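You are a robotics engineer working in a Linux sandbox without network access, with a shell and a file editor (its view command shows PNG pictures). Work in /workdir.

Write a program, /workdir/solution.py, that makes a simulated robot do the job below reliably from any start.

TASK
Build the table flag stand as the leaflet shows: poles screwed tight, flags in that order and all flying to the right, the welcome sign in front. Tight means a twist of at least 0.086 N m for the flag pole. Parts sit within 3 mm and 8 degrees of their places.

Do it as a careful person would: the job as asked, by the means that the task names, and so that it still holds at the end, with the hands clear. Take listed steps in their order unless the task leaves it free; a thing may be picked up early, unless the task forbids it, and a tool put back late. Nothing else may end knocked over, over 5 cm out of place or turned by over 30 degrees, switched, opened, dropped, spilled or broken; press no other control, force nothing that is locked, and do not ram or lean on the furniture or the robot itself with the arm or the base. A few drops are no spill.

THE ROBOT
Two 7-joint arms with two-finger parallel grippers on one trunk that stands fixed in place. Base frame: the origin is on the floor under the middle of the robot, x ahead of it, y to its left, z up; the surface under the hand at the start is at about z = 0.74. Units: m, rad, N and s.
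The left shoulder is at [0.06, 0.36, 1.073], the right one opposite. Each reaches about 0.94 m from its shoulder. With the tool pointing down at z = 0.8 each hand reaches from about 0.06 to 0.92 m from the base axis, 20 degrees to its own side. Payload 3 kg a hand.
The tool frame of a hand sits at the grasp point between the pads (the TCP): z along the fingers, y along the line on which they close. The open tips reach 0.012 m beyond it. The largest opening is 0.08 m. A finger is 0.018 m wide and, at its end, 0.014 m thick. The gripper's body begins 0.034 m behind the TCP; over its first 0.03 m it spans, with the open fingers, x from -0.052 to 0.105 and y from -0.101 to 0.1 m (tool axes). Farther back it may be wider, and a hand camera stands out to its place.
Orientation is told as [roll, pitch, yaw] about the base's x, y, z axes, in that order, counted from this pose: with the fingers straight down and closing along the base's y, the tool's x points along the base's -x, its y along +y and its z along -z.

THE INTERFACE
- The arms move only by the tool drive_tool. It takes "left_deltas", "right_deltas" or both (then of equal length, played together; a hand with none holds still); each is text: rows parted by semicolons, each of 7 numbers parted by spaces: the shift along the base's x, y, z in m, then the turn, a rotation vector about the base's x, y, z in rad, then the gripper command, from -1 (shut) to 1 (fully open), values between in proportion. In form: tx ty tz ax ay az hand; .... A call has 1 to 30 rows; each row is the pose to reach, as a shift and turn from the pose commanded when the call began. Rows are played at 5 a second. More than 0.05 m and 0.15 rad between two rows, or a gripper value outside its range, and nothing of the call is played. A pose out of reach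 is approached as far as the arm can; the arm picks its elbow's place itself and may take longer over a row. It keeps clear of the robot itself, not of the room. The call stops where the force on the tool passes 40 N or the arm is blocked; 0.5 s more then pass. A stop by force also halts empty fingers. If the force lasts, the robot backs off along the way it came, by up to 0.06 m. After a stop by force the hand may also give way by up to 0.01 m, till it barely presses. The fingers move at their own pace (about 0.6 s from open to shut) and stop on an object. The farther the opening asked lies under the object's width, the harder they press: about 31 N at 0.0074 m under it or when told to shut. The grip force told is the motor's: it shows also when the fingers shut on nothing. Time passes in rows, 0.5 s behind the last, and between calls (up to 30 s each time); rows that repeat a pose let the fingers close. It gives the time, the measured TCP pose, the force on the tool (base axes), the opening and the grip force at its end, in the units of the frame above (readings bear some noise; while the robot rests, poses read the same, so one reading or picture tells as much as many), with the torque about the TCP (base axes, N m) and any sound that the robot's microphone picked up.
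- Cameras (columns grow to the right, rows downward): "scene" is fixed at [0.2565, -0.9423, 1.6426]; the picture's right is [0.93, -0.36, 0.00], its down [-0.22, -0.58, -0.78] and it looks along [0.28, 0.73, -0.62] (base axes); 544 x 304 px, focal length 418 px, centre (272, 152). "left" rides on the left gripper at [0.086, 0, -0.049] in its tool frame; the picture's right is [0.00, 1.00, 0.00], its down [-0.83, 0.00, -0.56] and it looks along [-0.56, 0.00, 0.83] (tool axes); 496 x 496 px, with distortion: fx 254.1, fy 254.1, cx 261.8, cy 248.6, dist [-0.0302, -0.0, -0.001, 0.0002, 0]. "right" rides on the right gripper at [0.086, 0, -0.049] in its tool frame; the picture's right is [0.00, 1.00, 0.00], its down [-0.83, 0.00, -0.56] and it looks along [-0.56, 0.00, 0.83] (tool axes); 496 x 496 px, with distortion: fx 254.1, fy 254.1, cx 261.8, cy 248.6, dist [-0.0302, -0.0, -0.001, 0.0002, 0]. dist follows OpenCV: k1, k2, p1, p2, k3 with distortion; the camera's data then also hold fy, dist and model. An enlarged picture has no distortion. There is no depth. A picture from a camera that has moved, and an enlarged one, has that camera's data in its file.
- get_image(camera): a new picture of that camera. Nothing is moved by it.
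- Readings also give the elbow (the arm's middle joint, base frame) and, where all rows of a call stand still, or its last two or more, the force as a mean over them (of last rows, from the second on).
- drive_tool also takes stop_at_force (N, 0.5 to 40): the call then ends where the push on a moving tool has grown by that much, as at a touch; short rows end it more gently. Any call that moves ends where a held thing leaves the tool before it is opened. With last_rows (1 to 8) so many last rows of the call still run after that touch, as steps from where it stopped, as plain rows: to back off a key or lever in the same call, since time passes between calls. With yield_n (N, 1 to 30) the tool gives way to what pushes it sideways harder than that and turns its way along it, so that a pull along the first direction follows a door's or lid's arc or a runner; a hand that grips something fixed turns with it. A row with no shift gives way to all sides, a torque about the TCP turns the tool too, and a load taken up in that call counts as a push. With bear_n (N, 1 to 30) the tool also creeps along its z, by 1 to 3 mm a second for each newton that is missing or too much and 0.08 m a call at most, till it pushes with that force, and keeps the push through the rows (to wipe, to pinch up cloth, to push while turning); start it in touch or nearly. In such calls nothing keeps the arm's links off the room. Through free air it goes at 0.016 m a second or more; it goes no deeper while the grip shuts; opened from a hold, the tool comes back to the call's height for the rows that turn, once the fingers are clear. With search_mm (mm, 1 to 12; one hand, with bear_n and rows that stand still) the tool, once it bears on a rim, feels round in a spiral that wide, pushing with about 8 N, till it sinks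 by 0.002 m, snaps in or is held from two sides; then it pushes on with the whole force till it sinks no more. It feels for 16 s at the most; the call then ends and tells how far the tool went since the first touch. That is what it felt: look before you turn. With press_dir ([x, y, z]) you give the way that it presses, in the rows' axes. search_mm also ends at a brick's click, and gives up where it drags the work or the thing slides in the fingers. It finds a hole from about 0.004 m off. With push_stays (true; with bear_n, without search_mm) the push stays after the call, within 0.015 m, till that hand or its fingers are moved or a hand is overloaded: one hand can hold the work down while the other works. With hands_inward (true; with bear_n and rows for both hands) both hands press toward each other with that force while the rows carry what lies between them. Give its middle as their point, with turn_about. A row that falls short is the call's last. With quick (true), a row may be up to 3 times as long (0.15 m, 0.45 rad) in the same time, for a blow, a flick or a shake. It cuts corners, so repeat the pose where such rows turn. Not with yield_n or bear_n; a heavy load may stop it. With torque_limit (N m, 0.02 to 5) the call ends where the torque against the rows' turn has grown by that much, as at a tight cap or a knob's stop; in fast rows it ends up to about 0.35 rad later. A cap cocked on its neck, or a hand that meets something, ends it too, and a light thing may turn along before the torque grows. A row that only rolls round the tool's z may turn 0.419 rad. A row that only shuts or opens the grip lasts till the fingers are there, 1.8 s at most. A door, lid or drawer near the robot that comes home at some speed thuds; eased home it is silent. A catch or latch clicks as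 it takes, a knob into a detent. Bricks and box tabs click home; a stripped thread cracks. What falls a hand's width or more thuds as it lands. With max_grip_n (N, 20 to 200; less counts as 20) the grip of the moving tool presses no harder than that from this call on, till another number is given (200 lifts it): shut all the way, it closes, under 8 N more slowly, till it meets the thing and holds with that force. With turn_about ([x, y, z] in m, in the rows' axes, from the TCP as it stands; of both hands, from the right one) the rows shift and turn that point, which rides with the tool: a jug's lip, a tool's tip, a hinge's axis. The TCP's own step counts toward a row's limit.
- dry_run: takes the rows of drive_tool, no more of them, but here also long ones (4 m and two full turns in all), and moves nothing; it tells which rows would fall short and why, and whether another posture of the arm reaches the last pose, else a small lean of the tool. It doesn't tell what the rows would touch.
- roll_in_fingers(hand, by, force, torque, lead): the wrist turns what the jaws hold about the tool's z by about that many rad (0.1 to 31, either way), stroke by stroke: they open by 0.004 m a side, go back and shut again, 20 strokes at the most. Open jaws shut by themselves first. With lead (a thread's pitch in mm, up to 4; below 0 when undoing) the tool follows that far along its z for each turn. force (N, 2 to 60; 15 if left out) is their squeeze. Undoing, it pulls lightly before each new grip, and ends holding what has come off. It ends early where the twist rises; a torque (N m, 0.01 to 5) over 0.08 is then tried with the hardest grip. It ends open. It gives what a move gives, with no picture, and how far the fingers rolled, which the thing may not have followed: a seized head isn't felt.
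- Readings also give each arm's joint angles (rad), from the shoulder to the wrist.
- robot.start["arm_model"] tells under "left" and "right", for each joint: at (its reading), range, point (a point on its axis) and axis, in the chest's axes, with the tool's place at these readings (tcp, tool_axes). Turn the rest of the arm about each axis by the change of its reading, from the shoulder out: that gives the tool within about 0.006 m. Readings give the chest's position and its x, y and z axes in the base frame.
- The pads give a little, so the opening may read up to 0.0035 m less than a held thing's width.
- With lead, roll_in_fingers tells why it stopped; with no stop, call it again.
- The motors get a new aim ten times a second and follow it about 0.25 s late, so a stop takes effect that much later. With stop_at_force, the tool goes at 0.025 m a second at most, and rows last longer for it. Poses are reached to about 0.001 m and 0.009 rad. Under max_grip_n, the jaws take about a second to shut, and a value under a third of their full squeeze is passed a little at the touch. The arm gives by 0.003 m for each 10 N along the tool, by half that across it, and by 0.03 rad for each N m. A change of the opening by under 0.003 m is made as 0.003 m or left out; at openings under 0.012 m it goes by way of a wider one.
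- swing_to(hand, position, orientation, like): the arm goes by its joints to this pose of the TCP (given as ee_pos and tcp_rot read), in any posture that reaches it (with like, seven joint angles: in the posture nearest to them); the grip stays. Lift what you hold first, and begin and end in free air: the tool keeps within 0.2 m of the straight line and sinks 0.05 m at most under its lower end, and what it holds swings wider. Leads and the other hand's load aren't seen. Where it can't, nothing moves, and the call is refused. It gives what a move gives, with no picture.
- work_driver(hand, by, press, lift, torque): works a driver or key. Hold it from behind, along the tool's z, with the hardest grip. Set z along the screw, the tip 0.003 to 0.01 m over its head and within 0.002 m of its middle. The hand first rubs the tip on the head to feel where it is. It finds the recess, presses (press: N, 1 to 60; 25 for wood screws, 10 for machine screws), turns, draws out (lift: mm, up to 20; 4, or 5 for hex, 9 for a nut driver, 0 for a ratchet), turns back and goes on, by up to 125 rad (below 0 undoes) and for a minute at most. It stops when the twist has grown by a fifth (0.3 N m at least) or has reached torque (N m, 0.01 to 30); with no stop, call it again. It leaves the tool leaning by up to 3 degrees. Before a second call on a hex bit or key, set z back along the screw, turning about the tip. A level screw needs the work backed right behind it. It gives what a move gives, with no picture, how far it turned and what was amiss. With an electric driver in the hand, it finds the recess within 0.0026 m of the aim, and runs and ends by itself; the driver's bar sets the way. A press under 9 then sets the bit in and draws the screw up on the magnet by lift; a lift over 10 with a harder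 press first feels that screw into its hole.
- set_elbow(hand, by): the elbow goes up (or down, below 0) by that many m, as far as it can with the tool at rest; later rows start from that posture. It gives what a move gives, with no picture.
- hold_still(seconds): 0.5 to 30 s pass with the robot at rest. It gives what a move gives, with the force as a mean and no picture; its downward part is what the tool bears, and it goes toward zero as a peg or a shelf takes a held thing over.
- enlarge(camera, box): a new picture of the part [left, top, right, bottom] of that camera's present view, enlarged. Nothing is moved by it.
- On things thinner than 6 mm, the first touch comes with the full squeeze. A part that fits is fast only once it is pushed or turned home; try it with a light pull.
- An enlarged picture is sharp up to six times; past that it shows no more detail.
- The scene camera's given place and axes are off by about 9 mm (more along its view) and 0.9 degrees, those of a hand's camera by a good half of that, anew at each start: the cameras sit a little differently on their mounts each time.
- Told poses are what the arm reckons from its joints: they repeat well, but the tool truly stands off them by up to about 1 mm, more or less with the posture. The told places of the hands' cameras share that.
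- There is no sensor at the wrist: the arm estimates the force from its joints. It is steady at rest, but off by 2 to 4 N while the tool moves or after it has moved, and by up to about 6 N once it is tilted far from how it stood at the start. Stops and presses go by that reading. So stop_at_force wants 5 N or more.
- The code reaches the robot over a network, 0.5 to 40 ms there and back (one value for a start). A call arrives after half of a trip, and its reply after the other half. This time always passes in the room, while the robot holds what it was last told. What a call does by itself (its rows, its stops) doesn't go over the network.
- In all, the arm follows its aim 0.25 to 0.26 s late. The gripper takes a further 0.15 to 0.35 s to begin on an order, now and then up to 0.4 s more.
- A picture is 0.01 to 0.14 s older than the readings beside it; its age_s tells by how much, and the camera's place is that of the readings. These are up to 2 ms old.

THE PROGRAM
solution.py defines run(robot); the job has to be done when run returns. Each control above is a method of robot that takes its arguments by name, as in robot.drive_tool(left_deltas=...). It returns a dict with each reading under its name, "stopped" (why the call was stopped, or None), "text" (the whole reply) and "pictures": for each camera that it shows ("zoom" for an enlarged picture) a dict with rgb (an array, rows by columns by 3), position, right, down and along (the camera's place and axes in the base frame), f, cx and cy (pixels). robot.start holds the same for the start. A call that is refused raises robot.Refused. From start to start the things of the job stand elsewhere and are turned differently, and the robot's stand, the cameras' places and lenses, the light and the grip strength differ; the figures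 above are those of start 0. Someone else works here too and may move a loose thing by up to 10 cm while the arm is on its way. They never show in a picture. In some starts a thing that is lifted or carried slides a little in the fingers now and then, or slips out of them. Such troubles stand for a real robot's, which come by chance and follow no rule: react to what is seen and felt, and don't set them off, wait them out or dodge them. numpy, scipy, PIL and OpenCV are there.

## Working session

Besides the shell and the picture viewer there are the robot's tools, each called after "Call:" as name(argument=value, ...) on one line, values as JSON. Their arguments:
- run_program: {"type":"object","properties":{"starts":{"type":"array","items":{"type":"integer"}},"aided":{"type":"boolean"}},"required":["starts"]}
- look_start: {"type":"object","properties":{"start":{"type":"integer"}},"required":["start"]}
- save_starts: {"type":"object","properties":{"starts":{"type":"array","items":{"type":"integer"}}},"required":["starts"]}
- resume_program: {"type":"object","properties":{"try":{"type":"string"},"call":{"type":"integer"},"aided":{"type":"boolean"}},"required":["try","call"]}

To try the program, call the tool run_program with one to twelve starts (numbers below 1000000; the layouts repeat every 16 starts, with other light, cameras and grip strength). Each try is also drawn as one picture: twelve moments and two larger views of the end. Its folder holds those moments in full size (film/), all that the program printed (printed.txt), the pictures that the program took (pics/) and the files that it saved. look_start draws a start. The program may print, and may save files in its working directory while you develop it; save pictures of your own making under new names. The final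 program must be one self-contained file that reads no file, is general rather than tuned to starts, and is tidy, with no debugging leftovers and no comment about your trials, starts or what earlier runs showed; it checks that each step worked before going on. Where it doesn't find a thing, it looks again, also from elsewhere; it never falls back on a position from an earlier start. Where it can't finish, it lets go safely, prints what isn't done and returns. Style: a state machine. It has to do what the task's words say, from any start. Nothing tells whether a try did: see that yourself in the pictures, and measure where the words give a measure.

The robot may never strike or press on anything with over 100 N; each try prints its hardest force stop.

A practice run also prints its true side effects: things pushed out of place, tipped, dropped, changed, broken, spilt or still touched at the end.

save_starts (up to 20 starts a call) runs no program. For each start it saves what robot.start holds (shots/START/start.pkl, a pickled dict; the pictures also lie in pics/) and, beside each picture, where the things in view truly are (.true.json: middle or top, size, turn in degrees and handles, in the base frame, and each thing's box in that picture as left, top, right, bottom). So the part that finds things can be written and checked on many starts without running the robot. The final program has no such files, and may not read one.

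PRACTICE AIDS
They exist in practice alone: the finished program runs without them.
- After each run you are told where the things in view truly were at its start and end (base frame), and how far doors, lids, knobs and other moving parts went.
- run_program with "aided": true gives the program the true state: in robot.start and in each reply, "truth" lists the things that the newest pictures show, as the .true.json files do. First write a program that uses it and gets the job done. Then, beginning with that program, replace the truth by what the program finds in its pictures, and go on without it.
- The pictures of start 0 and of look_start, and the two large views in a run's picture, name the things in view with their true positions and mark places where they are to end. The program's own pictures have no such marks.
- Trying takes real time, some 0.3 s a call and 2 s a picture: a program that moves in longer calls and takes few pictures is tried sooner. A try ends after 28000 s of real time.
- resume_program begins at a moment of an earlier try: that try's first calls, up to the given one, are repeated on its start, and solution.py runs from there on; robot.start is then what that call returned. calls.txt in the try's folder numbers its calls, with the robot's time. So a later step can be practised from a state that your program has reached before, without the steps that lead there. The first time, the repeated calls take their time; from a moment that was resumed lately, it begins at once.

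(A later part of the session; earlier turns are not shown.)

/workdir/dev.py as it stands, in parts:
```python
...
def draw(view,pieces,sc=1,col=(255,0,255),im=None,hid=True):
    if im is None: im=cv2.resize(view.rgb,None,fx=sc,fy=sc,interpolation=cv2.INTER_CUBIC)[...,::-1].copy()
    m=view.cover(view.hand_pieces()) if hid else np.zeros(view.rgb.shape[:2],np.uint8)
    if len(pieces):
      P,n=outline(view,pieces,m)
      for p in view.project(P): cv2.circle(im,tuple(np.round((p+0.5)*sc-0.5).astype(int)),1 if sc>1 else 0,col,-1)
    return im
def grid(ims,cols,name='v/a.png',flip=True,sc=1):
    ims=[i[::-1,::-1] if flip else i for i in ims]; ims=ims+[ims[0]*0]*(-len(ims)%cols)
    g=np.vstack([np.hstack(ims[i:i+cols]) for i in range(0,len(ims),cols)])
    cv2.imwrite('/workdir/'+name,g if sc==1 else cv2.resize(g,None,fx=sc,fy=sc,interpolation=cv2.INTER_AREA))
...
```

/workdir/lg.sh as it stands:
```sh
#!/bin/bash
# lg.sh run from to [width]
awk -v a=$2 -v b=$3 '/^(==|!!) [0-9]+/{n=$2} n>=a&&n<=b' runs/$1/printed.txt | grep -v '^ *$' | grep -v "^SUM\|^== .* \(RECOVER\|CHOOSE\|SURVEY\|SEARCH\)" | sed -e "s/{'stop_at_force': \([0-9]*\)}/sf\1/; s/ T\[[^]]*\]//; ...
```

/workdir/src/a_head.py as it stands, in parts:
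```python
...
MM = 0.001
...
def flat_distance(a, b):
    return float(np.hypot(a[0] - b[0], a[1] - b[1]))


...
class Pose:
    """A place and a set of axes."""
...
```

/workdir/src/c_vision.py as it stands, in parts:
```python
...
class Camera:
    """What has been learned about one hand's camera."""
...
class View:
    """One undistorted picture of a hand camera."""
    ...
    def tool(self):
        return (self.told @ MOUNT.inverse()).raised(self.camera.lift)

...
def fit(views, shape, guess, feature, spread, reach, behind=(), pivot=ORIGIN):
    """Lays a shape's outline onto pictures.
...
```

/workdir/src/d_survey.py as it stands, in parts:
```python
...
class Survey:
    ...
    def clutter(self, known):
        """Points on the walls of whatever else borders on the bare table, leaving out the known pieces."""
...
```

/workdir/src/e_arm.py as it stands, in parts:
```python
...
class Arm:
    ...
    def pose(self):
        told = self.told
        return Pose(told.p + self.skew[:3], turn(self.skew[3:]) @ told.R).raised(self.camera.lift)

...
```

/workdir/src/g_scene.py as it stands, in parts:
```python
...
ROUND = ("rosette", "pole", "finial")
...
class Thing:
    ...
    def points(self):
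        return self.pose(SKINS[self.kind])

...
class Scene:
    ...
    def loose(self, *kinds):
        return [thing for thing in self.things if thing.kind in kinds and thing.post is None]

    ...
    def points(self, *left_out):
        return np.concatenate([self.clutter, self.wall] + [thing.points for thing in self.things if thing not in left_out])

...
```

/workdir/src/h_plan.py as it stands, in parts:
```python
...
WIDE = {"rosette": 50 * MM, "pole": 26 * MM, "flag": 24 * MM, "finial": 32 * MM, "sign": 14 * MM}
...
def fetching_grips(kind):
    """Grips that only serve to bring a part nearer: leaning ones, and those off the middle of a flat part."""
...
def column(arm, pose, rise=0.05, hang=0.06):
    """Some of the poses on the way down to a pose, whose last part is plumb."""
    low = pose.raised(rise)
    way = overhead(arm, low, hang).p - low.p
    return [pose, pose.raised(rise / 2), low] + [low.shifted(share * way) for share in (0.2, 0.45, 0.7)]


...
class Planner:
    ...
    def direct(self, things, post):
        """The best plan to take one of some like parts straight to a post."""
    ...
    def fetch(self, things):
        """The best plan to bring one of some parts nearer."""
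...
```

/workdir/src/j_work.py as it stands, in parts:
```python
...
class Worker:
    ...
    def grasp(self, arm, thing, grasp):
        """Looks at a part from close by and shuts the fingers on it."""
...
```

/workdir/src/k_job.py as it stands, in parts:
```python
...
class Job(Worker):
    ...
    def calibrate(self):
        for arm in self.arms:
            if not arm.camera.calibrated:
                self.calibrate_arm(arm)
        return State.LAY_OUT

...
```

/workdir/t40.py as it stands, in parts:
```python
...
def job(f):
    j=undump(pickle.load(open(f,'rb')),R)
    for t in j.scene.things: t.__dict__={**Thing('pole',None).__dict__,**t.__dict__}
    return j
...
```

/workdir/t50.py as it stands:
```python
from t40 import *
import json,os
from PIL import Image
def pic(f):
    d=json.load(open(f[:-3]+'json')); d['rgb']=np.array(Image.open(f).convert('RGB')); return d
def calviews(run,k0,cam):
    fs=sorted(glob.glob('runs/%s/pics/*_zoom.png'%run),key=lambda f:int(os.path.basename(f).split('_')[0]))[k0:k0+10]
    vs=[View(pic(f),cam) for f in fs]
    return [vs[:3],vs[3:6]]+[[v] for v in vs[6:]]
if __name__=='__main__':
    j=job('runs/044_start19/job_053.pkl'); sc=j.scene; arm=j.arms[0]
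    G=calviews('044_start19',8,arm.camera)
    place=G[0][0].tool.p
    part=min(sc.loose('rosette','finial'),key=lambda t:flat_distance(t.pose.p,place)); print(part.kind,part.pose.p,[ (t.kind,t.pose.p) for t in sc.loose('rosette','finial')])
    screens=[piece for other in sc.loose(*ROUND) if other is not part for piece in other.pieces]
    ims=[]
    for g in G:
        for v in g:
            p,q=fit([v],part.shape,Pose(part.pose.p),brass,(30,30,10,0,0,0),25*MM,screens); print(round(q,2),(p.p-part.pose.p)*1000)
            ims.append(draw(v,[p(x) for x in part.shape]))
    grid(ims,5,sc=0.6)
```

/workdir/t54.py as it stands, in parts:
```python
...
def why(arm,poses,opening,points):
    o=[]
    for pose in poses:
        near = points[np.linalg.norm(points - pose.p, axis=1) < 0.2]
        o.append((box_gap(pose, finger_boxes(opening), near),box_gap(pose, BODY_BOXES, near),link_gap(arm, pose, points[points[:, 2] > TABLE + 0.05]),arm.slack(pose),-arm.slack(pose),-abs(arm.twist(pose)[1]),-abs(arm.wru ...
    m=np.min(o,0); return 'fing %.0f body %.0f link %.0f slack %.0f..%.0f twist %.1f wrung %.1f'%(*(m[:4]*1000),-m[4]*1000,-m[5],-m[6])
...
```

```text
start 41: the program ran to its end; ended at 1675 s after 724 calls; force stops 0; side effects: none; picture: runs/045_start41/film.png
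truly, at the start (base frame, m): weighted flag base middle [0.648, 0.109, 0.764], turned -85.0 degrees; rosette middle [0.79, 0.37, 0.744], turned -143.0 degrees; table flag middle [0.8, -0.179, 0.784], turned -89.0 degrees; ball finial middle [0.673, -0.291, 0.755], turned 56.0 degrees; rosette middle [0.485, 0.034, 0.744], turned -149.0 degrees; table flag middle [0.76, -0.18, 0.784], turned -89.0 degrees; ball finial middle [0.742, -0.061, 0.755], turned -174.0 degrees; rosette middle [0.789, 0.203, 0.744], turned 160.0 degrees; table flag middle [0.72, -0.18, 0.784], turned -89.0 degrees; ball finial middle [0.464, -0.144, 0.755], turned 98.0 degrees; rosette middle [0.798, -0.002, 0.744], turned -10.0 degrees; table flag middle [0.68, -0.181, 0.784], turned -89.0 degrees; ball finial middle [0.604, -0.288, 0.755], turned -162.0 degrees; welcome sign middle [0.635, -0.187, 0.764], turned -89.0 degrees; flag pole middle [0.622, 0.424, 0.839], turned 92.0 degrees; flag pole middle [0.692, 0.426, 0.839], turned 92.0 degrees
truly, at the end (base frame, m): weighted flag base middle [0.648, 0.109, 0.764], turned -85.0 degrees; rosette middle [0.642, 0.258, 0.774], turned -48.0 degrees; table flag middle [0.645, 0.219, 0.921], turned -86.0 degrees; rosette middle [0.67, -0.04, 0.774], turned -174.0 degrees; table flag middle [0.655, 0.12, 0.921], turned -85.0 degrees; ball finial middle [0.643, 0.259, 0.967], turned -165.0 degrees; rosette middle [0.661, 0.06, 0.774], turned -106.0 degrees; ball finial middle [0.652, 0.159, 0.967], turned 131.0 degrees; rosette middle [0.652, 0.159, 0.774], turned -78.0 degrees; table flag middle [0.674, -0.079, 0.921], turned -84.0 degrees; welcome sign middle [0.617, 0.106, 0.778], turned -85.0 degrees; flag pole middle [0.669, -0.04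, 0.871], turned 36.0 degrees; flag pole middle [0.642, 0.259, 0.871], turned 62.0 degrees; flag pole middle [0.66, 0.06, 0.871], turned 8.0 degrees; flag pole middle [0.651, 0.159, 0.871], turned 48.0 degrees
                                                                                                                                                                                                                                                                                                                                                                                                                                                                                                                                                                                                                                                                                                                                                                                                                                                                                                                                                                                                                                                                                                                                                                                                                                                                                                                                                                                                                                                                                                                                                                                                                                                                                                                                                                                                                                                                                                                                                                                                                                                                                                                                                                                                                                                                              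                                                                                                                                                                                                                                                                                                   
SUM 724 17 w2243

start 42: the program ran to its end; ended at 689 s after 501 calls; force stops 0; side effects: none; picture: runs/045_start42/film.png
truly, at the start (base frame, m): weighted flag base middle [0.423, -0.127, 0.764], turned 101.0 degrees; rosette middle [0.825, 0.021, 0.744], turned 102.0 degrees; table flag middle [0.812, -0.249, 0.784], turned -92.0 degrees; ball finial middle [0.623, -0.383, 0.755], turned -107.0 degrees; rosette middle [0.731, 0.425, 0.744], turned -57.0 degrees; table flag middle [0.772, -0.248, 0.784], turned -92.0 degrees; ball finial middle [0.898, -0.116, 0.755], turned 120.0 degrees; rosette middle [0.588, 0.215, 0.744], turned 47.0 degrees; table flag middle [0.732, -0.246, 0.784], turned -92.0 degrees; ball finial middle [0.669, -0.407, 0.755], turned 31.0 degrees; rosette middle [0.717, -0.028, 0.744], turned -71.0 degrees; table flag middle [0.692, -0.244, 0.784], turned -92.0 degrees; ball finial middle [0.527, -0.504, 0.755], turned -1.0 degrees; welcome sign middle [0.647, -0.248, 0.764], turned -92.0 degrees; flag pole middle [0.738, 0.272, 0.839], turned 81.0 degrees; flag pole middle [0.807, 0.261, 0.839], turned 81.0 degrees
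truly, at the end (base frame, m): weighted flag base middle [0.423, -0.127, 0.764], turned 101.0 degrees; rosette middle [0.805, 0.084, 0.744], turned 98.0 degrees; table flag middle [0.812, -0.249, 0.784], turned -92.0 degrees; ball finial middle [0.623, -0.383, 0.755], turned -107.0 degrees; rosette middle [0.425, -0.177, 0.774], turned -136.0 degrees; table flag middle [0.772, -0.248, 0.784], turned -92.0 degrees; ball finial middle [0.898, -0.116, 0.755], turned 120.0 degrees; rosette middle [0.405, -0.079, 0.774], turned -48.0 degrees; table flag middle [0.732, -0.246, 0.784], turned -92.0 degrees; ball finial middle [0.669, -0.407, 0.755], turned 31.0 degrees; rosette middle [0.386, 0.019, 0.774], turned -75.0 degrees; table flag middle [0.692, -0.244, 0.784], turned -92.0 degrees; ball finial middle [0.527, -0.504, 0.755], turned -1.0 degrees; welcome sign middle [0.647, -0.248, 0.764], turned -92.0 degrees; flag pole middle [0.738, 0.272, 0.839], turned 81.0 degrees; flag pole middle [0.807, 0.261, 0.839], turned 81.0 degrees
                                                                                                                                                                                                                                                                                                                                                                                                                                                                                                                                                                                                                                                                                                                                                                                                                                                                                                                                                                                                                                                                                                                                                                                                                                                                                                                                                                                                     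                                                                                                                                                                                                                                                                                                                                                                                                                   
SUM 501 3 w900 152!TAKE rosette: a rosette is not where it was expected; 193!CHOOSE rosette: no rosette can be brought to its post; 219!CHOOSE None: no rosette can be brought to its post; 247!CHOOSE None: no rosette can be brought to its post; 275!CHOOSE None: no rosette can be brought to its post; 303!CHOOSE None: no rosette can be brought to its post; 331!CHOOSE None: no rosette can be brought to its post; 359!CHOOSE None: no rosette can be brought to its post; 387!CHOOSE None: no rosette can be brought to its post; 415!CHOOSE None: no rosette can be brought to its post; 443!CHOOSE None: no rosette can be brought to its post; 471!CHOOSE None: no rosette can be brought to its post; 499!CHOOSE None: no rosette can be brought to its post

start 43: the program ran to its end; ended at 1291 s after 865 calls; force stops 0; side effects: none; picture: runs/045_start43/film.png
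truly, at the start (base frame, m): weighted flag base middle [0.56, 0.064, 0.764], turned -89.0 degrees; rosette middle [0.731, 0.229, 0.744], turned 168.0 degrees; table flag middle [0.822, -0.231, 0.784], turned -89.0 degrees; ball finial middle [0.636, -0.424, 0.755], turned 104.0 degrees; rosette middle [0.846, -0.048, 0.744], turned -87.0 degrees; table flag middle [0.782, -0.232, 0.784], turned -89.0 degrees; ball finial middle [0.522, -0.202, 0.755], turned -57.0 degrees; rosette middle [0.664, 0.102, 0.744], turned 152.0 degrees; table flag middle [0.742, -0.232, 0.784], turned -89.0 degrees; ball finial middle [0.475, -0.016, 0.755], turned 73.0 degrees; rosette middle [0.453, 0.089, 0.744], turned 103.0 degrees; table flag middle [0.702, -0.233, 0.784], turned -89.0 degrees; ball finial middle [0.644, -0.038, 0.755], turned -89.0 degrees; welcome sign middle [0.657, -0.239, 0.764], turned -89.0 degrees; flag pole middle [0.623, 0.392, 0.839], turned 84.0 degrees; flag pole middle [0.693, 0.385, 0.839], turned 84.0 degrees
truly, at the end (base frame, m): weighted flag base middle [0.56, 0.064, 0.764], turned -89.0 degrees; rosette middle [0.567, 0.114, 0.774], turned 144.0 degrees; table flag middle [0.822, -0.231, 0.784], turned -89.0 degrees; ball finial middle [0.636, -0.424, 0.755], turned 104.0 degrees; rosette middle [0.856, -0.037, 0.744], turned -97.0 degrees; table flag middle [0.782, -0.232, 0.784], turned -89.0 degrees; ball finial middle [0.522, -0.202, 0.755], turned -57.0 degrees; rosette middle [0.569, -0.087, 0.774], turned -81.0 degrees; table flag middle [0.742, -0.232, 0.784], turned -89.0 degrees; ball finial middle [0.475, -0.016, 0.755], turned 73.0 degrees; rosette middle [0.568, 0.013, 0.774], turned 27.0 degrees; table flag middle [0.702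, -0.233, 0.784], turned -89.0 degrees; ball finial middle [0.644, -0.038, 0.755], turned -89.0 degrees; welcome sign middle [0.657, -0.239, 0.764], turned -89.0 degrees; flag pole middle [0.623, 0.392, 0.839], turned 84.0 degrees; flag pole middle [0.693, 0.385, 0.839], turned 84.0 degrees
                                                                                                                                                                                                                                                                                                                                                                                                                                                                                                                                                                                                                                                                                                                                                                                                                                                                                                                                                                                                                                                                                                                                                                                                                                                                                                                                                                                                                                                                                                                                                                                                                                                                                                                                                                                                                                 
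SUM 865 3 w1534 87!TAKE rosette: the fingers missed the rosette; 165!TAKE rosette: the fingers missed the rosette; 269!TAKE rosette: the fingers missed the rosette; 319!TAKE rosette: slip; 369!TAKE rosette: the fingers missed the rosette; 418!TAKE rosette: the fingers missed the rosette; 470!TAKE rosette: the fingers missed the rosette; 519!TAKE rosette: the fingers missed the rosette; 568!TAKE rosette: the fingers missed the rosette; 618!TAKE rosette: the fingers missed the rosette; 667!TAKE rosette: the fingers missed the rosette; 716!TAKE rosette: the fingers missed the rosette; 765!TAKE rosette: the fingers missed the rosette; 814!TAKE rosette: the fingers missed the rosette; 863!TAKE rosette: the fingers missed the rosette

start 44: the program ran to its end; ended at 1993 s after 949 calls; force stops 0; side effects: none; picture: runs/045_start44/film.png
truly, at the start (base frame, m): weighted flag base middle [0.491, 0.195, 0.764], turned 67.0 degrees; rosette middle [0.521, 0.441, 0.744], turned 65.0 degrees; table flag middle [0.819, -0.099, 0.784], turned -90.0 degrees; ball finial middle [0.681, 0.286, 0.755], turned -149.0 degrees; rosette middle [0.658, 0.112, 0.744], turned 22.0 degrees; table flag middle [0.779, -0.099, 0.784], turned -90.0 degrees; ball finial middle [0.489, -0.102, 0.755], turned 175.0 degrees; rosette middle [0.462, -0.051, 0.744], turned 81.0 degrees; table flag middle [0.739, -0.1, 0.784], turned -90.0 degrees; ball finial middle [0.761, 0.072, 0.755], turned 139.0 degrees; rosette middle [0.734, 0.279, 0.744], turned -85.0 degrees; table flag middle [0.699, -0.1, 0.784], turned -90.0 degrees; ball finial middle [0.503, -0.168, 0.755], turned -25.0 degrees; welcome sign middle [0.654, -0.106, 0.764], turned -90.0 degrees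; flag pole middle [0.684, 0.479, 0.839], turned 87.0 degrees; flag pole middle [0.754, 0.476, 0.839], turned 87.0 degrees
truly, at the end (base frame, m): weighted flag base middle [0.491, 0.195, 0.764], turned 67.0 degrees; rosette middle [0.425, 0.061, 0.774], turned 42.0 degrees; table flag middle [0.441, 0.096, 0.921], turned 67.0 degrees; ball finial middle [0.464, 0.152, 0.967], turned -143.0 degrees; rosette middle [0.503, 0.244, 0.774], turned 14.0 degrees; table flag middle [0.479, 0.189, 0.921], turned 68.0 degrees; ball finial middle [0.503, 0.245, 0.967], turned 169.0 degrees; rosette middle [0.542, 0.337, 0.774], turned 118.0 degrees; table flag middle [0.518, 0.281, 0.921], turned 68.0 degrees; ball finial middle [0.426, 0.06, 0.967], turned 130.0 degrees; rosette middle [0.464, 0.153, 0.774], turned -92.0 degrees; table flag middle [0.557, 0.373, 0.921], turned 67.0 degrees; ball finial middle [0.542, 0.336, 0.967], turned -50.0 degrees; welcome sign middle [0.518, 0.183, 0.778], turned -113.0 degrees; flag pole middle [0.542, 0.336, 0.871], turned 77.0 degrees; flag pole middle [0.425, 0.06, 0.871], turned 32.0 degrees
                                                                                                                                                                                                                                                                                                                                                                                                                                                                                                                                                                                                                                                                                                                                                                                                                                                                                                                                                                                                                                                                                                                                                                                                                                                                                            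                                                                                                                                                                                                                                                                                                                                                                                                                                                                                                                                                                                                                                                                                                                                                                                                                                                                                                                           
SUM 949 17 w2550 470!PUT_DOWN flag: slip; 674!FIT sign: a sign is not where it was expected; 703!FIT sign: a sign is not where it was expected; 737!FIT sign: a sign is not where it was expected; 777!FIT sign: the sign does not find the slot; 819!FIT sign: a sign is not where it was expected; 855!FIT sign: the sign does not find the slot; 860!PUT_DOWN sign: slip

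start 45: the program ran to its end; ended at 1746 s after 769 calls; force stops 0; side effects: none; picture: runs/045_start45/film.png
truly, at the start (base frame, m): weighted flag base middle [0.618, 0.259, 0.764], turned -93.0 degrees; rosette middle [0.725, 0.423, 0.744], turned 137.0 degrees; table flag middle [0.819, -0.022, 0.784], turned -93.0 degrees; ball finial middle [0.822, -0.178, 0.755], turned -148.0 degrees; rosette middle [0.866, 0.374, 0.744], turned -171.0 degrees; table flag middle [0.779, -0.02, 0.784], turned -93.0 degrees; ball finial middle [0.75, 0.095, 0.755], turned -85.0 degrees; rosette middle [0.746, 0.147, 0.744], turned -1.0 degrees; table flag middle [0.739, -0.018, 0.784], turned -93.0 degrees; ball finial middle [0.877, 0.224, 0.755], turned 119.0 degrees; rosette middle [0.78, 0.283, 0.744], turned -136.0 degrees; table flag middle [0.699, -0.016, 0.784], turned -93.0 degrees; ball finial middle [0.535, 0.084, 0.755], turned -11.0 degrees; welcome sign middle [0.653, -0.02, 0.764], turned -93.0 degrees; flag pole middle [0.564, 0.603, 0.839], turned 101.0 degrees; flag pole middle [0.633, 0.617, 0.839], turned 101.0 degrees
truly, at the end (base frame, m): weighted flag base middle [0.618, 0.259, 0.764], turned -93.0 degrees; rosette middle [0.63, 0.309, 0.774], turned 109.0 degrees; table flag middle [0.632, 0.369, 0.921], turned -94.0 degrees; ball finial middle [0.618, 0.109, 0.967], turned -78.0 degrees; rosette middle [0.635, 0.408, 0.774], turned -56.0 degrees; table flag middle [0.627, 0.269, 0.921], turned -93.0 degrees; ball finial middle [0.624, 0.209, 0.967], turned -150.0 degrees; rosette middle [0.618, 0.109, 0.774], turned -19.0 degrees; table flag middle [0.621, 0.169, 0.921], turned -93.0 degrees; ball finial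 middle [0.63, 0.308, 0.967], turned -139.0 degrees; rosette middle [0.624, 0.209, 0.774], turned -140.0 degrees; table flag middle [0.616, 0.069, 0.921], turned -92.0 degrees; ball finial middle [0.635, 0.409, 0.967], turned -44.0 degrees; welcome sign middle [0.589, 0.261, 0.778], turned -93.0 degrees; flag pole middle [0.618, 0.109, 0.871], turned 55.0 degrees; flag pole middle [0.635, 0.408, 0.871], turned 56.0 degrees
                                                                                                                                                                                                                                                                                                                                                                                                                                                                                                                                                                                                                                                                                                                                                                                                                                                                                                                                                                                                                                                                                                                                                                                                                                                                                                                                                                                                                                                                                                                                                                                                                                                                                                                                                                                                                                                                                                                                                                                                                                                     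                                                                                                                                                                                                                                                                                                                                                                                                                                          
SUM 769 17 w2157 644!PUT_DOWN sign: a sign is not where it was expected; 687 PICK_UP; 700 HAND_OVER

start 46: the program ran to its end; ended at 1534 s after 595 calls; force stops 0; side effects: none; picture: runs/045_start46/film.png
truly, at the start (base frame, m): weighted flag base middle [0.517, 0.092, 0.764], turned -21.0 degrees; rosette middle [0.518, 0.276, 0.744], turned 73.0 degrees; table flag middle [0.773, -0.125, 0.784], turned -91.0 degrees; ball finial middle [0.592, -0.24, 0.755], turned 111.0 degrees; rosette middle [0.711, 0.282, 0.744], turned 53.0 degrees; table flag middle [0.733, -0.125, 0.784], turned -91.0 degrees; ball finial middle [0.752, -0.002, 0.755], turned 6.0 degrees; rosette middle [0.639, 0.281, 0.744], turned 38.0 degrees; table flag middle [0.693, -0.124, 0.784], turned -91.0 degrees; ball finial middle [0.741, 0.083, 0.755], turned -93.0 degrees; rosette middle [0.802, 0.161, 0.744], turned 115.0 degrees; table flag middle [0.653, -0.124, 0.784], turned -91.0 degrees; ball finial middle [0.544, -0.121, 0.755], turned -33.0 degrees; welcome sign middle [0.608, -0.129, 0.764], turned -91.0 degrees; flag pole middle [0.625, 0.472, 0.839], turned 100.0 degrees; flag pole middle [0.694, 0.484, 0.839], turned 100.0 degrees
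truly, at the end (base frame, m): weighted flag base middle [0.515, 0.095, 0.764], turned -21.0 degrees; rosette middle [0.564, 0.085, 0.774], turned 93.0 degrees; table flag middle [0.415, 0.143, 0.921], turned -21.0 degrees; ball finial middle [0.658, 0.049, 0.967], turned 168.0 degrees; rosette middle [0.378, 0.157, 0.774], turned 32.0 degrees; table flag middle [0.508, 0.106, 0.921], turned -21.0 degrees; ball finial middle [0.472, 0.121, 0.967], turned 13.0 degrees; rosette middle [0.471, 0.121, 0.774], turned -88.0 degrees; table flag middle [0.602, 0.07, 0.921], turned -21.0 degrees; ball finial middle [0.378, 0.157, 0.967], turned -22.0 degrees; rosette middle [0.658, 0.049, 0.774], turned 46.0 degrees; table flag middle [0.695, 0.033, 0.921], turned -22.0 degrees; ball finial middle [0.565, 0.085, 0.967], turned 81.0 degrees; welcome sign middle [0.504, 0.067, 0.778], turned -21.0 degrees; flag pole middle [0.658, 0.048, 0.871], turned 53.0 degrees; flag pole middle [0.565, 0.084, 0.871], turned 108.0 degrees
                                                                                                                                                                                                                                                                                                                                                                                                                                                                                                                                                                                                                                                                                                                                                                                                                                                                                                                                                                                                                                                                                                                                                                                                                                                                                                                                                                                                                     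                                                                                                                                                                                                                                                                                                                                                                                                                                                                                                                                                                                                                                                                                                                                                                                                                                                                                                                                                                                                                                                                                                                                                            
SUM 595 17 w2009

start 47: the program ran to its end; ended at 1582 s after 672 calls; force stops 0; side effects: none; picture: runs/045_start47/film.png
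truly, at the start (base frame, m): weighted flag base middle [0.565, -0.05, 0.764], turned -90.0 degrees; rosette middle [0.461, 0.186, 0.744], turned 135.0 degrees; table flag middle [0.822, -0.296, 0.784], turned -87.0 degrees; ball finial middle [0.648, 0.051, 0.755], turned 39.0 degrees; rosette middle [0.435, -0.058, 0.744], turned -156.0 degrees; table flag middle [0.782, -0.298, 0.784], turned -87.0 degrees; ball finial middle [0.659, -0.445, 0.755], turned 19.0 degrees; rosette middle [0.679, 0.103, 0.744], turned 169.0 degrees; table flag middle [0.742, -0.3, 0.784], turned -87.0 degrees; ball finial middle [0.409, -0.229, 0.755], turned 109.0 degrees; rosette middle [0.678, -0.111, 0.744], turned -81.0 degrees; table flag middle [0.702, -0.302, 0.784], turned -87.0 degrees; ball finial middle [0.653, -0.063, 0.755], turned -80.0 degrees; welcome sign middle [0.657, -0.31, 0.764], turned -87.0 degrees; flag pole middle [0.617, 0.294, 0.839], turned 95.0 degrees; flag pole middle [0.687, 0.299, 0.839], turned 95.0 degrees
truly, at the end (base frame, m): weighted flag base middle [0.565, -0.05, 0.764], turned -90.0 degrees; rosette middle [0.573, 0.001, 0.774], turned 120.0 degrees; table flag middle [0.573, 0.061, 0.921], turned -90.0 degrees; ball finial middle [0.573, 0.0, 0.967], turned -48.0 degrees; rosette middle [0.573, -0.199, 0.774], turned -67.0 degrees; table flag middle [0.574, -0.039, 0.921], turned -89.0 degrees; ball finial middle [0.574, 0.1, 0.967], turned 33.0 degrees; rosette middle [0.573, 0.1, 0.774], turned 154.0 degrees; table flag middle [0.573, -0.139, 0.921], turned -90.0 degrees; ball finial middle [0.573, -0.199, 0.967], turned 141.0 degrees; rosette middle [0.572, -0.099, 0.774], turned 172.0 degrees; table flag middle [0.573, -0.239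, 0.921], turned -90.0 degrees; ball finial middle [0.573, -0.099, 0.967], turned 132.0 degrees; welcome sign middle [0.535, -0.05, 0.778], turned -90.0 degrees; flag pole middle [0.573, -0.2, 0.871], turned 20.0 degrees; flag pole middle [0.573, -0.1, 0.871], turned 112.0 degrees
                                                                                                                                                                                                                                                                                                                                                                                                                                                                                                                                                                                                                                                                                                                                                                                                                                                                                                                                                                                                                                                                                                                                                                                                                                                                                                                                                                                                                                                                                                                                                                                                                                                                                                                                                                                                                                                                                                                                                                                                                                                                                                                                                                                                      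                                                                                                                                                                                                                                                                                                                     
SUM 672 17 w2125 521!TAKE finial: the finial has shifted in the fingers
```

```bash
cd /workdir; ./lg.sh 045_start42 120 222 220 | head -40; echo ======; ./lg.sh 045_start43 60 170 220 | head -50
```

```text
== 121 CHECK t200 w388
  fit_124_9 q0.99 d[-0.66  0.27  0.33] r[ 0. -0.  0.]
check rosette 2 0.3 0.0
== 124 TAKE t203 w394 rosette 1 left 2.9 [ 0.  0. 14.] tilt 0  
  fit_128_10 q0.96 d[ 4.04  0.01 -0.05] r[ 0.  0. -0.]
  #130 drive l n4 sf9 p[731.6, 424.8, 753.7] F[0.2, 0.8, 0.3] op50.2 g0  
  fit_133_11 q1.00 d[ 0.85 -0.61 -0.28] r[1. 1. 0.]
== 133 FIT t218 w411
  fit_136_12 q1.00 d[ 0.29 -0.18 -0.31] r[ 6.  1. -0.]
  fit_136_13 q1.00 d[0.87 0.45 0.  ] r[ 0. -0.  0.]
  #142 drive l n8 sf7 p[425.5, -177.1, 797.6] F[-0.4, 0.1, -0.8] op32.5 g41  
  #143 drive l n4 sf8 p[425.6, -177.0, 784.6] F[-0.7, -1.0, 0.8] op32.5 g41  
== 145 CHECK t240 w437
  fit_148_14 q0.97 d[-0.54  0.96  0.42] r[ 0. -0.  0.]
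check rosette 1 0.4 0.0
== 148 TAKE t243 w446 rosette None left 1.7 [ 0.    0.   16.68] tilt 25  
  fit_152_15 q0.00 d[0. 0. 0.] r[0. 0. 0.]
!! 152 TAKE: a rosette is not where it was expected ['take', 'grasp', 'sight', 'measure']
   text: ["left joints allow a turn about the tool's z of: [1.222, -5.061]"] [[0.511, 1.124, -0.117, 1.101, -0.185, 0.545, -2.519], [-0.665, -0.539, -0.009, 2.475, -0.005, 1.21, -0.67]]
  fit_193_16 q0.83 d[ 1.    0.63 -3.65] r[-2.  8.  0.]
  fit_193_17 q0.82 d[ 1.05 -0.64  5.14] r[-3. -7. -0.]
  fit_193_18 q0.82 d[-0. -0. -0.] r[-0.  1.  0.]
  fit_193_19 q0.82 d[0.   0.   0.01] r[ 0. -1.  0.]
  locate 193 rosette [0.8  0.08 0.74] (array([0.81, 0.08, 0.74]), 0)
!! 193 CHOOSE: no rosette can be brought to its post []
   text: [] [[0.543, 0.731, -0.017, 0.862, 0.01, 1.552, 1.824], [-0.672, -0.539, -0.003, 2.473, -0.002, 1.21, -0.674]]
!! 219 CHOOSE: no rosette can be brought to its post []
   text: [] [[-0.33, -0.771, -0.012, 2.63, -0.007, 1.283, -0.337], [0.62, -0.447, 0.024, 2.4, 0.014, 1.189, 0.637]]
======
== 78 LAY_OUT t116 w340
== 78 TAKE t116 w367 rosette 3 right 2.1 [ 0.  0. 14.] tilt 0  
  fit_084_0 q0.97 d[ 4.29 -1.02 -0.06] r[-0. -0. -0.]
  #86 drive r n4 sf9 p[453.9, 89.1, 759.6] F[-0.5, -0.5, -0.4] op49.9 g0  
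!! 87 TAKE: the fingers missed the rosette ['take', 'grasp', 'shut_on']
   text: ["right joints allow a turn about the tool's z of: [4.712, -2.269]"] [[-0.499, -0.693, 0.012, 2.581, 0.009, 1.26, -0.494], [0.822, 0.667, 0.026, 2.0, -0.026, 0.476, -2.014]]
  fit_131_1 q0.89 d[ 0.55 -0.31  0.52] r[-22. -38.   0.]
  fit_131_2 q0.90 d[0.26 0.14 0.99] r[-22.  38.  -0.]
  fit_131_3 q0.89 d[ 0. -0.  0.] r[-0. -1.  0.]
  fit_131_4 q0.89 d[-0. -0.  0.] r[-0.  1. -0.]
  locate 131 rosette [0.45 0.09 0.74] (array([0.45, 0.1 , 0.74]), 0)
== 131 TAKE t201 w445 rosette 3 left 2.2 [ 0.  0. 14.] tilt 0  
  fit_135_5 q0.97 d[ 4.05 -0.04 -0.02] r[-0. -0.  0.]
  #137 drive l n4 sf9 p[663.4, 102.8, 753.9] F[0.4, -0.3, 0.9] op49.9 g0  
  fit_143_6 q1.00 d[ 0.52 -0.01  0.84] r[ 1. 11.  0.]
== 143 FIT t225 w468
  fit_145_7 q1.00 d[ 0.52 -0.04  0.27] r[ -1. -14.  -0.]
  fit_145_8 q1.00 d[3.73 1.69 0.  ] r[ 0. -0. -0.]
  #150 drive l n8 sf7 p[568.9, -87.1, 796.5] F[0.5, 0.7, -0.1] op31.0 g22  
  #151 drive l n4 sf8 p[569.1, -86.9, 784.1] F[0.3, 0.3, 1.0] op31.0 g24  
== 153 CHECK t242 w490
  fit_156_9 q0.96 d[-0.14  0.7   0.29] r[ 0.  0. -0.]
check rosette 3 0.3 0.0
== 156 TAKE t245 w497 rosette 2 right 2.3 [ 0.  0. 14.] tilt 0  
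  fit_162_10 q0.96 d[ 1.25 -0.3  -0.07] r[-0.  0. -0.]
  #164 drive r n4 sf9 p[454.8, 96.8, 760.4] F[-0.6, -0.7, 1.0] op49.9 g0  
!! 165 TAKE: the fingers missed the rosette ['take', 'grasp', 'shut_on']
   text: ["right joints allow a turn about the tool's z of: [1.92, -4.887]"] [[-0.499, -0.698, 0.016, 2.585, 0.007, 1.255, -0.492], [0.841, 0.677, 0.016, 1.974, -0.024, 0.489, 0.688]]
```

View /workdir/runs/045_start42/film.png

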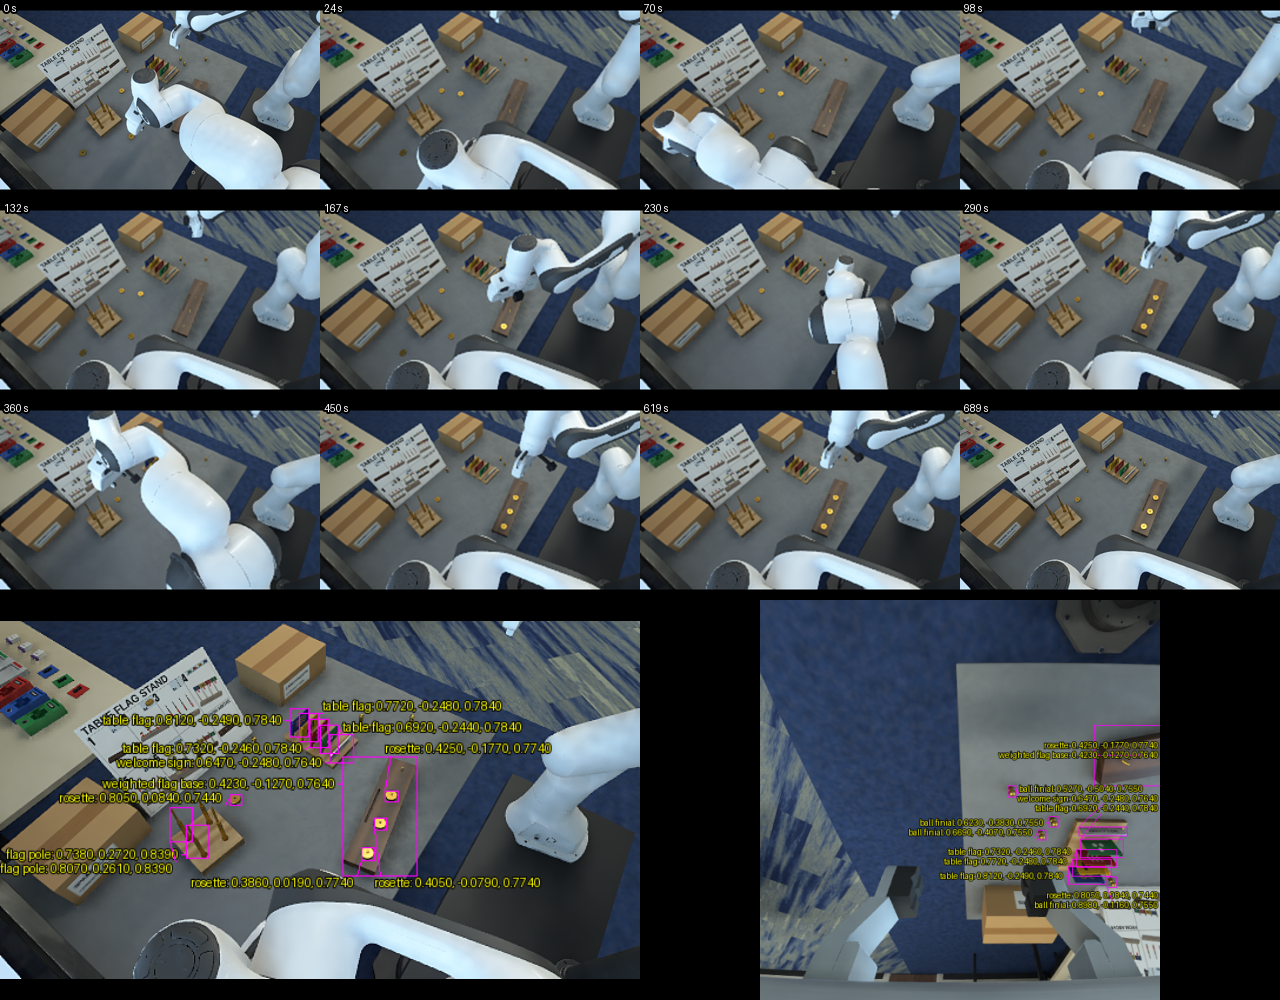

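```bash
cd /workdir && cat > t64.py <<'E'
from t54 import *
j=job('runs/045_start42/job_193.pkl'); sc=j.scene; P=j.planner
for t in sc.things:
    if t.kind=='rosette': print(t.kind,t.post,t.pose.p,t.fetched,t.doubts,t.standing,t.pose.R[2])
r=sc.loose('rosette')[0]; pts=sc.points(r)
print(P.direct([r],0).cost,P.fetch([r]).cost)
d=np.linalg.norm(sc.clutter-r.pose.p,axis=1); print(np.sort(d)[:5],sc.clutter[np.argsort(d)[:5]])
for arm in j.arms:
  for g in fetching_grips('rosette'):
    c,p=P.grasp(arm,r,g,pts); print(arm.name,'%.1f'%c, p and why(arm,column(arm,p),WIDE['rosette'],pts))
E
python t64.py; ./lg.sh 045_start43 28 78 220 | grep -v "fit_" | head; ./lg.sh 045_start43 170 330 200 | grep -v "fit_\|text:" | head -40; grep "^cal" runs/045_*/printed.txt
```

```text
rosette 3 [0.39 0.02 0.77] False 0 True [0. 0. 1.]
rosette None [0.81 0.08 0.74] False 0 True [0. 0. 1.]
rosette 1 [ 0.43 -0.18  0.77] False 0 True [0. 0. 1.]
rosette 2 [ 0.41 -0.08  0.77] False 0 True [-0.  0.  1.]
inf inf
[0.16 0.16 0.16 0.16 0.16] [[0.96 0.04 0.74]
 [0.96 0.03 0.74]
 [0.97 0.08 0.74]
 [0.97 0.09 0.74]
 [0.97 0.07 0.74]]
left inf None
left inf fing -2 body 12 link 4 slack 9..24 twist 2.7 wrung 2.5
left inf fing -2 body 3 link -30 slack 15..29 twist 2.7 wrung 2.4
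left inf fing -2 body 0 link -46 slack 18..35 twist 2.7 wrung 2.3
left inf fing -2 body 0 link -46 slack 18..40 twist 2.7 wrung 2.2
left inf fing -2 body 0 link 27 slack 39..54 twist 0.6 wrung 0.6
left inf fing -2 body 0 link 20 slack 61..83 twist 0.6 wrung 0.5
right inf None
right inf None
right inf None
right inf fing -2 body 0 link 87 slack 3..30 twist 2.1 wrung 1.8
right inf fing -2 body 0 link 66 slack 5..37 twist 1.8 wrung 1.2
right inf None
right inf None
== 28 LAY_OUT t29 w95
== 28 CALIBRATE t29 w106
cal left [ 0.15  1.92 -0.7   7.   -1.67 -5.29] -0.45
cal right [-6.61  6.85 -6.01  1.67  1.89 -6.91] -5.58
== 78 LAY_OUT t116 w340
== 78 TAKE t116 w367 rosette 3 right 2.1 [ 0.  0. 14.] tilt 0  
  #86 drive r n4 sf9 p[453.9, 89.1, 759.6] F[-0.5, -0.5, -0.4] op49.9 g0  
  locate 209 rosette [0.46 0.1  0.74] (array([0.45, 0.1 , 0.74]), 0)
== 209 TAKE t323 w577 rosette 2 left 2.3 [ 0.  0. 14.] tilt 0  
  #215 drive l n4 sf9 p[455.1, 98.4, 754.4] F[0.3, 1.2, 0.4] op50.2 g0  
== 220 FIT t340 w590
  #228 drive l n8 sf7 p[568.2, 12.7, 796.7] F[0.4, 2.1, 0.0] op33.2 g23  
  #229 drive l n4 sf8 p[568.3, 13.2, 783.6] F[-0.6, 1.5, 0.8] op33.2 g23  
== 231 CHECK t356 w606
check rosette 2 0.2 0.0
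== 234 TAKE t360 w612 rosette 1 left 3.5 [ 0.  0. 14.] tilt 0  
  #240 drive l n4 sf9 p[731.7, 228.9, 753.8] F[-0.5, 1.0, 1.9] op50.4 g0  
== 245 FIT t377 w626
  #254 drive l n8 sf7 p[566.6, 114.2, 797.1] F[0.9, 1.4, 0.5] op31.0 g23  
  #255 drive l n4 sf8 p[566.9, 114.7, 784.1] F[0.3, 1.0, 1.4] op31.0 g23  
== 257 CHECK t396 w646
check rosette 1 0.5 0.0
== 260 TAKE t399 w650 rosette None right 2.1 [ 0.    0.   16.68] tilt 25  
  #268 drive r n4 sf9 p[843.0, -48.8, 761.9] F[-0.4, -1.5, 0.8] op49.9 g0  
!! 269 TAKE: the fingers missed the rosette ['take', 'grasp', 'shut_on']
  locate 311 rosette [ 0.84 -0.05  0.74] (array([ 0.84, -0.05,  0.74]), 0)
== 311 TAKE t476 w717 rosette None right 2.3 [ 0.    0.   16.99] tilt 35  
  #317 drive r n4 sf9 p[842.8, -46.6, 762.3] F[0.5, -1.5, 0.6] op49.9 g0  
  #319 drive r n5  p[843.2, -46.2, 776.3] F[-0.1, -1.2, 1.5] op0.0 g17 stop2 held thing left the tool; 
!! 319 TAKE: the part has slipped out of the right hand ['take', 'move', 'follow', 'play', 'call']
runs/045_start32/printed.txt:cal left [ -0.06   4.05  -3.6   -2.34 -10.11  -1.82] 1.2
runs/045_start32/printed.txt:cal right [ 3.18 -4.35  6.27 -0.67  8.41  2.72] -0.12
runs/045_start33/printed.txt:cal left [-0.48 -0.44 -2.68  4.13  3.75  2.6 ] -0.5
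runs/045_start33/printed.txt:cal right [-1.5   1.63 10.2   8.74 -4.55 -3.01] -0.16
runs/045_start35/printed.txt:cal left [ 3.04 -2.59 -9.99  2.6   4.34  0.92] -1.75
runs/045_start35/printed.txt:cal right [-2.1  -5.71  9.74  0.8   1.57  0.31] 0.26
runs/045_start37/printed.txt:cal left [ -0.11  -2.06 -13.55  -3.83   9.96  13.56] -0.17
runs/045_start37/printed.txt:cal right [ -2.52   2.55 -16.27   2.33   4.54   5.36] 0.23
runs/045_start39/printed.txt:cal left [ 4.25  1.32 -1.44  0.6  -0.26 -9.21] -0.17
runs/045_start39/printed.txt:cal right [-2.28 -2.31  4.   -3.08  0.18 -0.98] -0.13
runs/045_start41/printed.txt:cal left [-3.02 -5.75 -5.45  2.53  7.57 -4.66] 0.8
runs/045_start41/printed.txt:cal right [ 1.78 -1.28 -5.51  1.08 -0.27 -3.03] 0.18
runs/045_start42/printed.txt:cal left [-0.77  2.28 -3.86 13.09 -6.35 -0.46] -0.06
runs/045_start42/printed.txt:cal right [ 0.3   1.69 -2.76  8.57 -1.74  9.35] 0.07
runs/045_start43/printed.txt:cal left [ 0.15  1.92 -0.7   7.   -1.67 -5.29] -0.45
runs/045_start43/printed.txt:cal right [-6.61  6.85 -6.01  1.67  1.89 -6.91] -5.58
runs/045_start44/printed.txt:cal left [ 1.3  -4.26  4.95 16.03  4.74  2.36] -0.13
runs/045_start44/printed.txt:cal right [ -0.32  -0.18 -11.47   1.32   7.34   1.  ] 0.26
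runs/045_start45/printed.txt:cal left [-7.58  4.31  1.3  10.09 -4.28  4.35] -0.19
runs/045_start45/printed.txt:cal right [  0.26   5.86 -11.86 -10.97  -6.1   -3.98] -0.01
runs/045_start46/printed.txt:cal left [-1.99  0.36  5.85  2.11  1.26 -6.26] -0.35
runs/045_start46/printed.txt:cal right [ 0.32 -3.48 -7.36  3.08  3.49  4.5 ] 0.24
runs/045_start47/printed.txt:cal left [-6.81 -3.16 12.54  3.17  6.31  3.98] -0.06
runs/045_start47/printed.txt:cal right [ 0.14 -0.44  4.81  0.82  4.03 -1.42] 0.49
```

```bash
cd /workdir && cat > t65.py <<'E'
from t50 import *
import sys
def groups_of(run):
    """calibration views per arm, grouped as in the program"""
    j=job(sorted(glob.glob('runs/%s/job_028.pkl'%run))[0])
    fs=sorted(glob.glob('runs/%s/pics/*_zoom.png'%run),key=lambda f:int(os.path.basename(f).split('_')[0]))[8:]
    j2=job([f for f in sorted(glob.glob('runs/%s/job_*.pkl'%run),key=lambda f:int(f[:-4].split('_')[-1])) if int(f[:-4].split('_')[-1])>28][0])
    out=[];k=0
    if not j.scene.things: j.scene=j2.scene
    for arm in j2.arms:
        cam=Camera(); cam.grey=arm.camera.grey
        v0=View(pic(fs[k]),cam); place=v0.tool.p; vs=[]
        while k<len(fs) and len(vs)<10:
            v=View(pic(fs[k]),cam)
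            if flat_distance(v.tool.p,place)>0.07: break
            vs.append(v); k+=1
        part=min(j.scene.loose('rosette','finial'),key=lambda t:flat_distance(t.pose.p,place))
        G=[]
        for v in vs:
            key=(round(v.tool.p[2],2),flat_distance(v.tool.p,place)<0.01)
            if G and G[-1][0]==key and key[1]: G[-1][1].append(v)
            else: G.append((key,[v]))
        out.append((arm,cam,part,[g for _,g in G],[p for o in j.scene.loose(*ROUND) if o is not part for p in o.pieces]))
    return out
if __name__=='__main__':
    arm,cam,part,G,screens=groups_of(sys.argv[1])[int(sys.argv[2])]
    print(part.kind,part.pose.p,[len(g) for g in G]); ims=[]
    for g in G:
        for v in g:
            p,q=fit([v],part.shape,Pose(part.pose.p),brass,(30,30,10,0,0,0),25*MM,screens); print(round(q,2),(p.p-part.pose.p)*1000)
            ims.append(draw(v,[p(x) for x in part.shape]))
    grid(ims,5,sc=0.6); print(calibrate(cam,G,part.shape,part.pose.p,screens),cam.mend*1000,cam.lift*1000)
E
python t65.py 045_start43 1
```

```text
finial [ 0.52 -0.19  0.74] [3, 3, 1, 1, 1, 1]
0.94 [-3.7  -7.56  5.57]
0.92 [2.53 1.01 5.38]
0.94 [  2.95 -13.84   0.64]
0.95 [  4.66 -13.83  -2.75]
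0.94 [-1.67 -7.57 -0.68]
0.96 [ 5.86 -0.3  -2.21]
0.97 [-2.3  -6.93 -1.02]
0.95 [-0.65 -7.07 -0.78]
0.97 [-1.49 -5.63  0.67]
0.97 [ 3.5  -9.31 -4.09]
True [-6.61  6.85 -6.01  1.67  1.89 -6.91] -5.577430478088115
```

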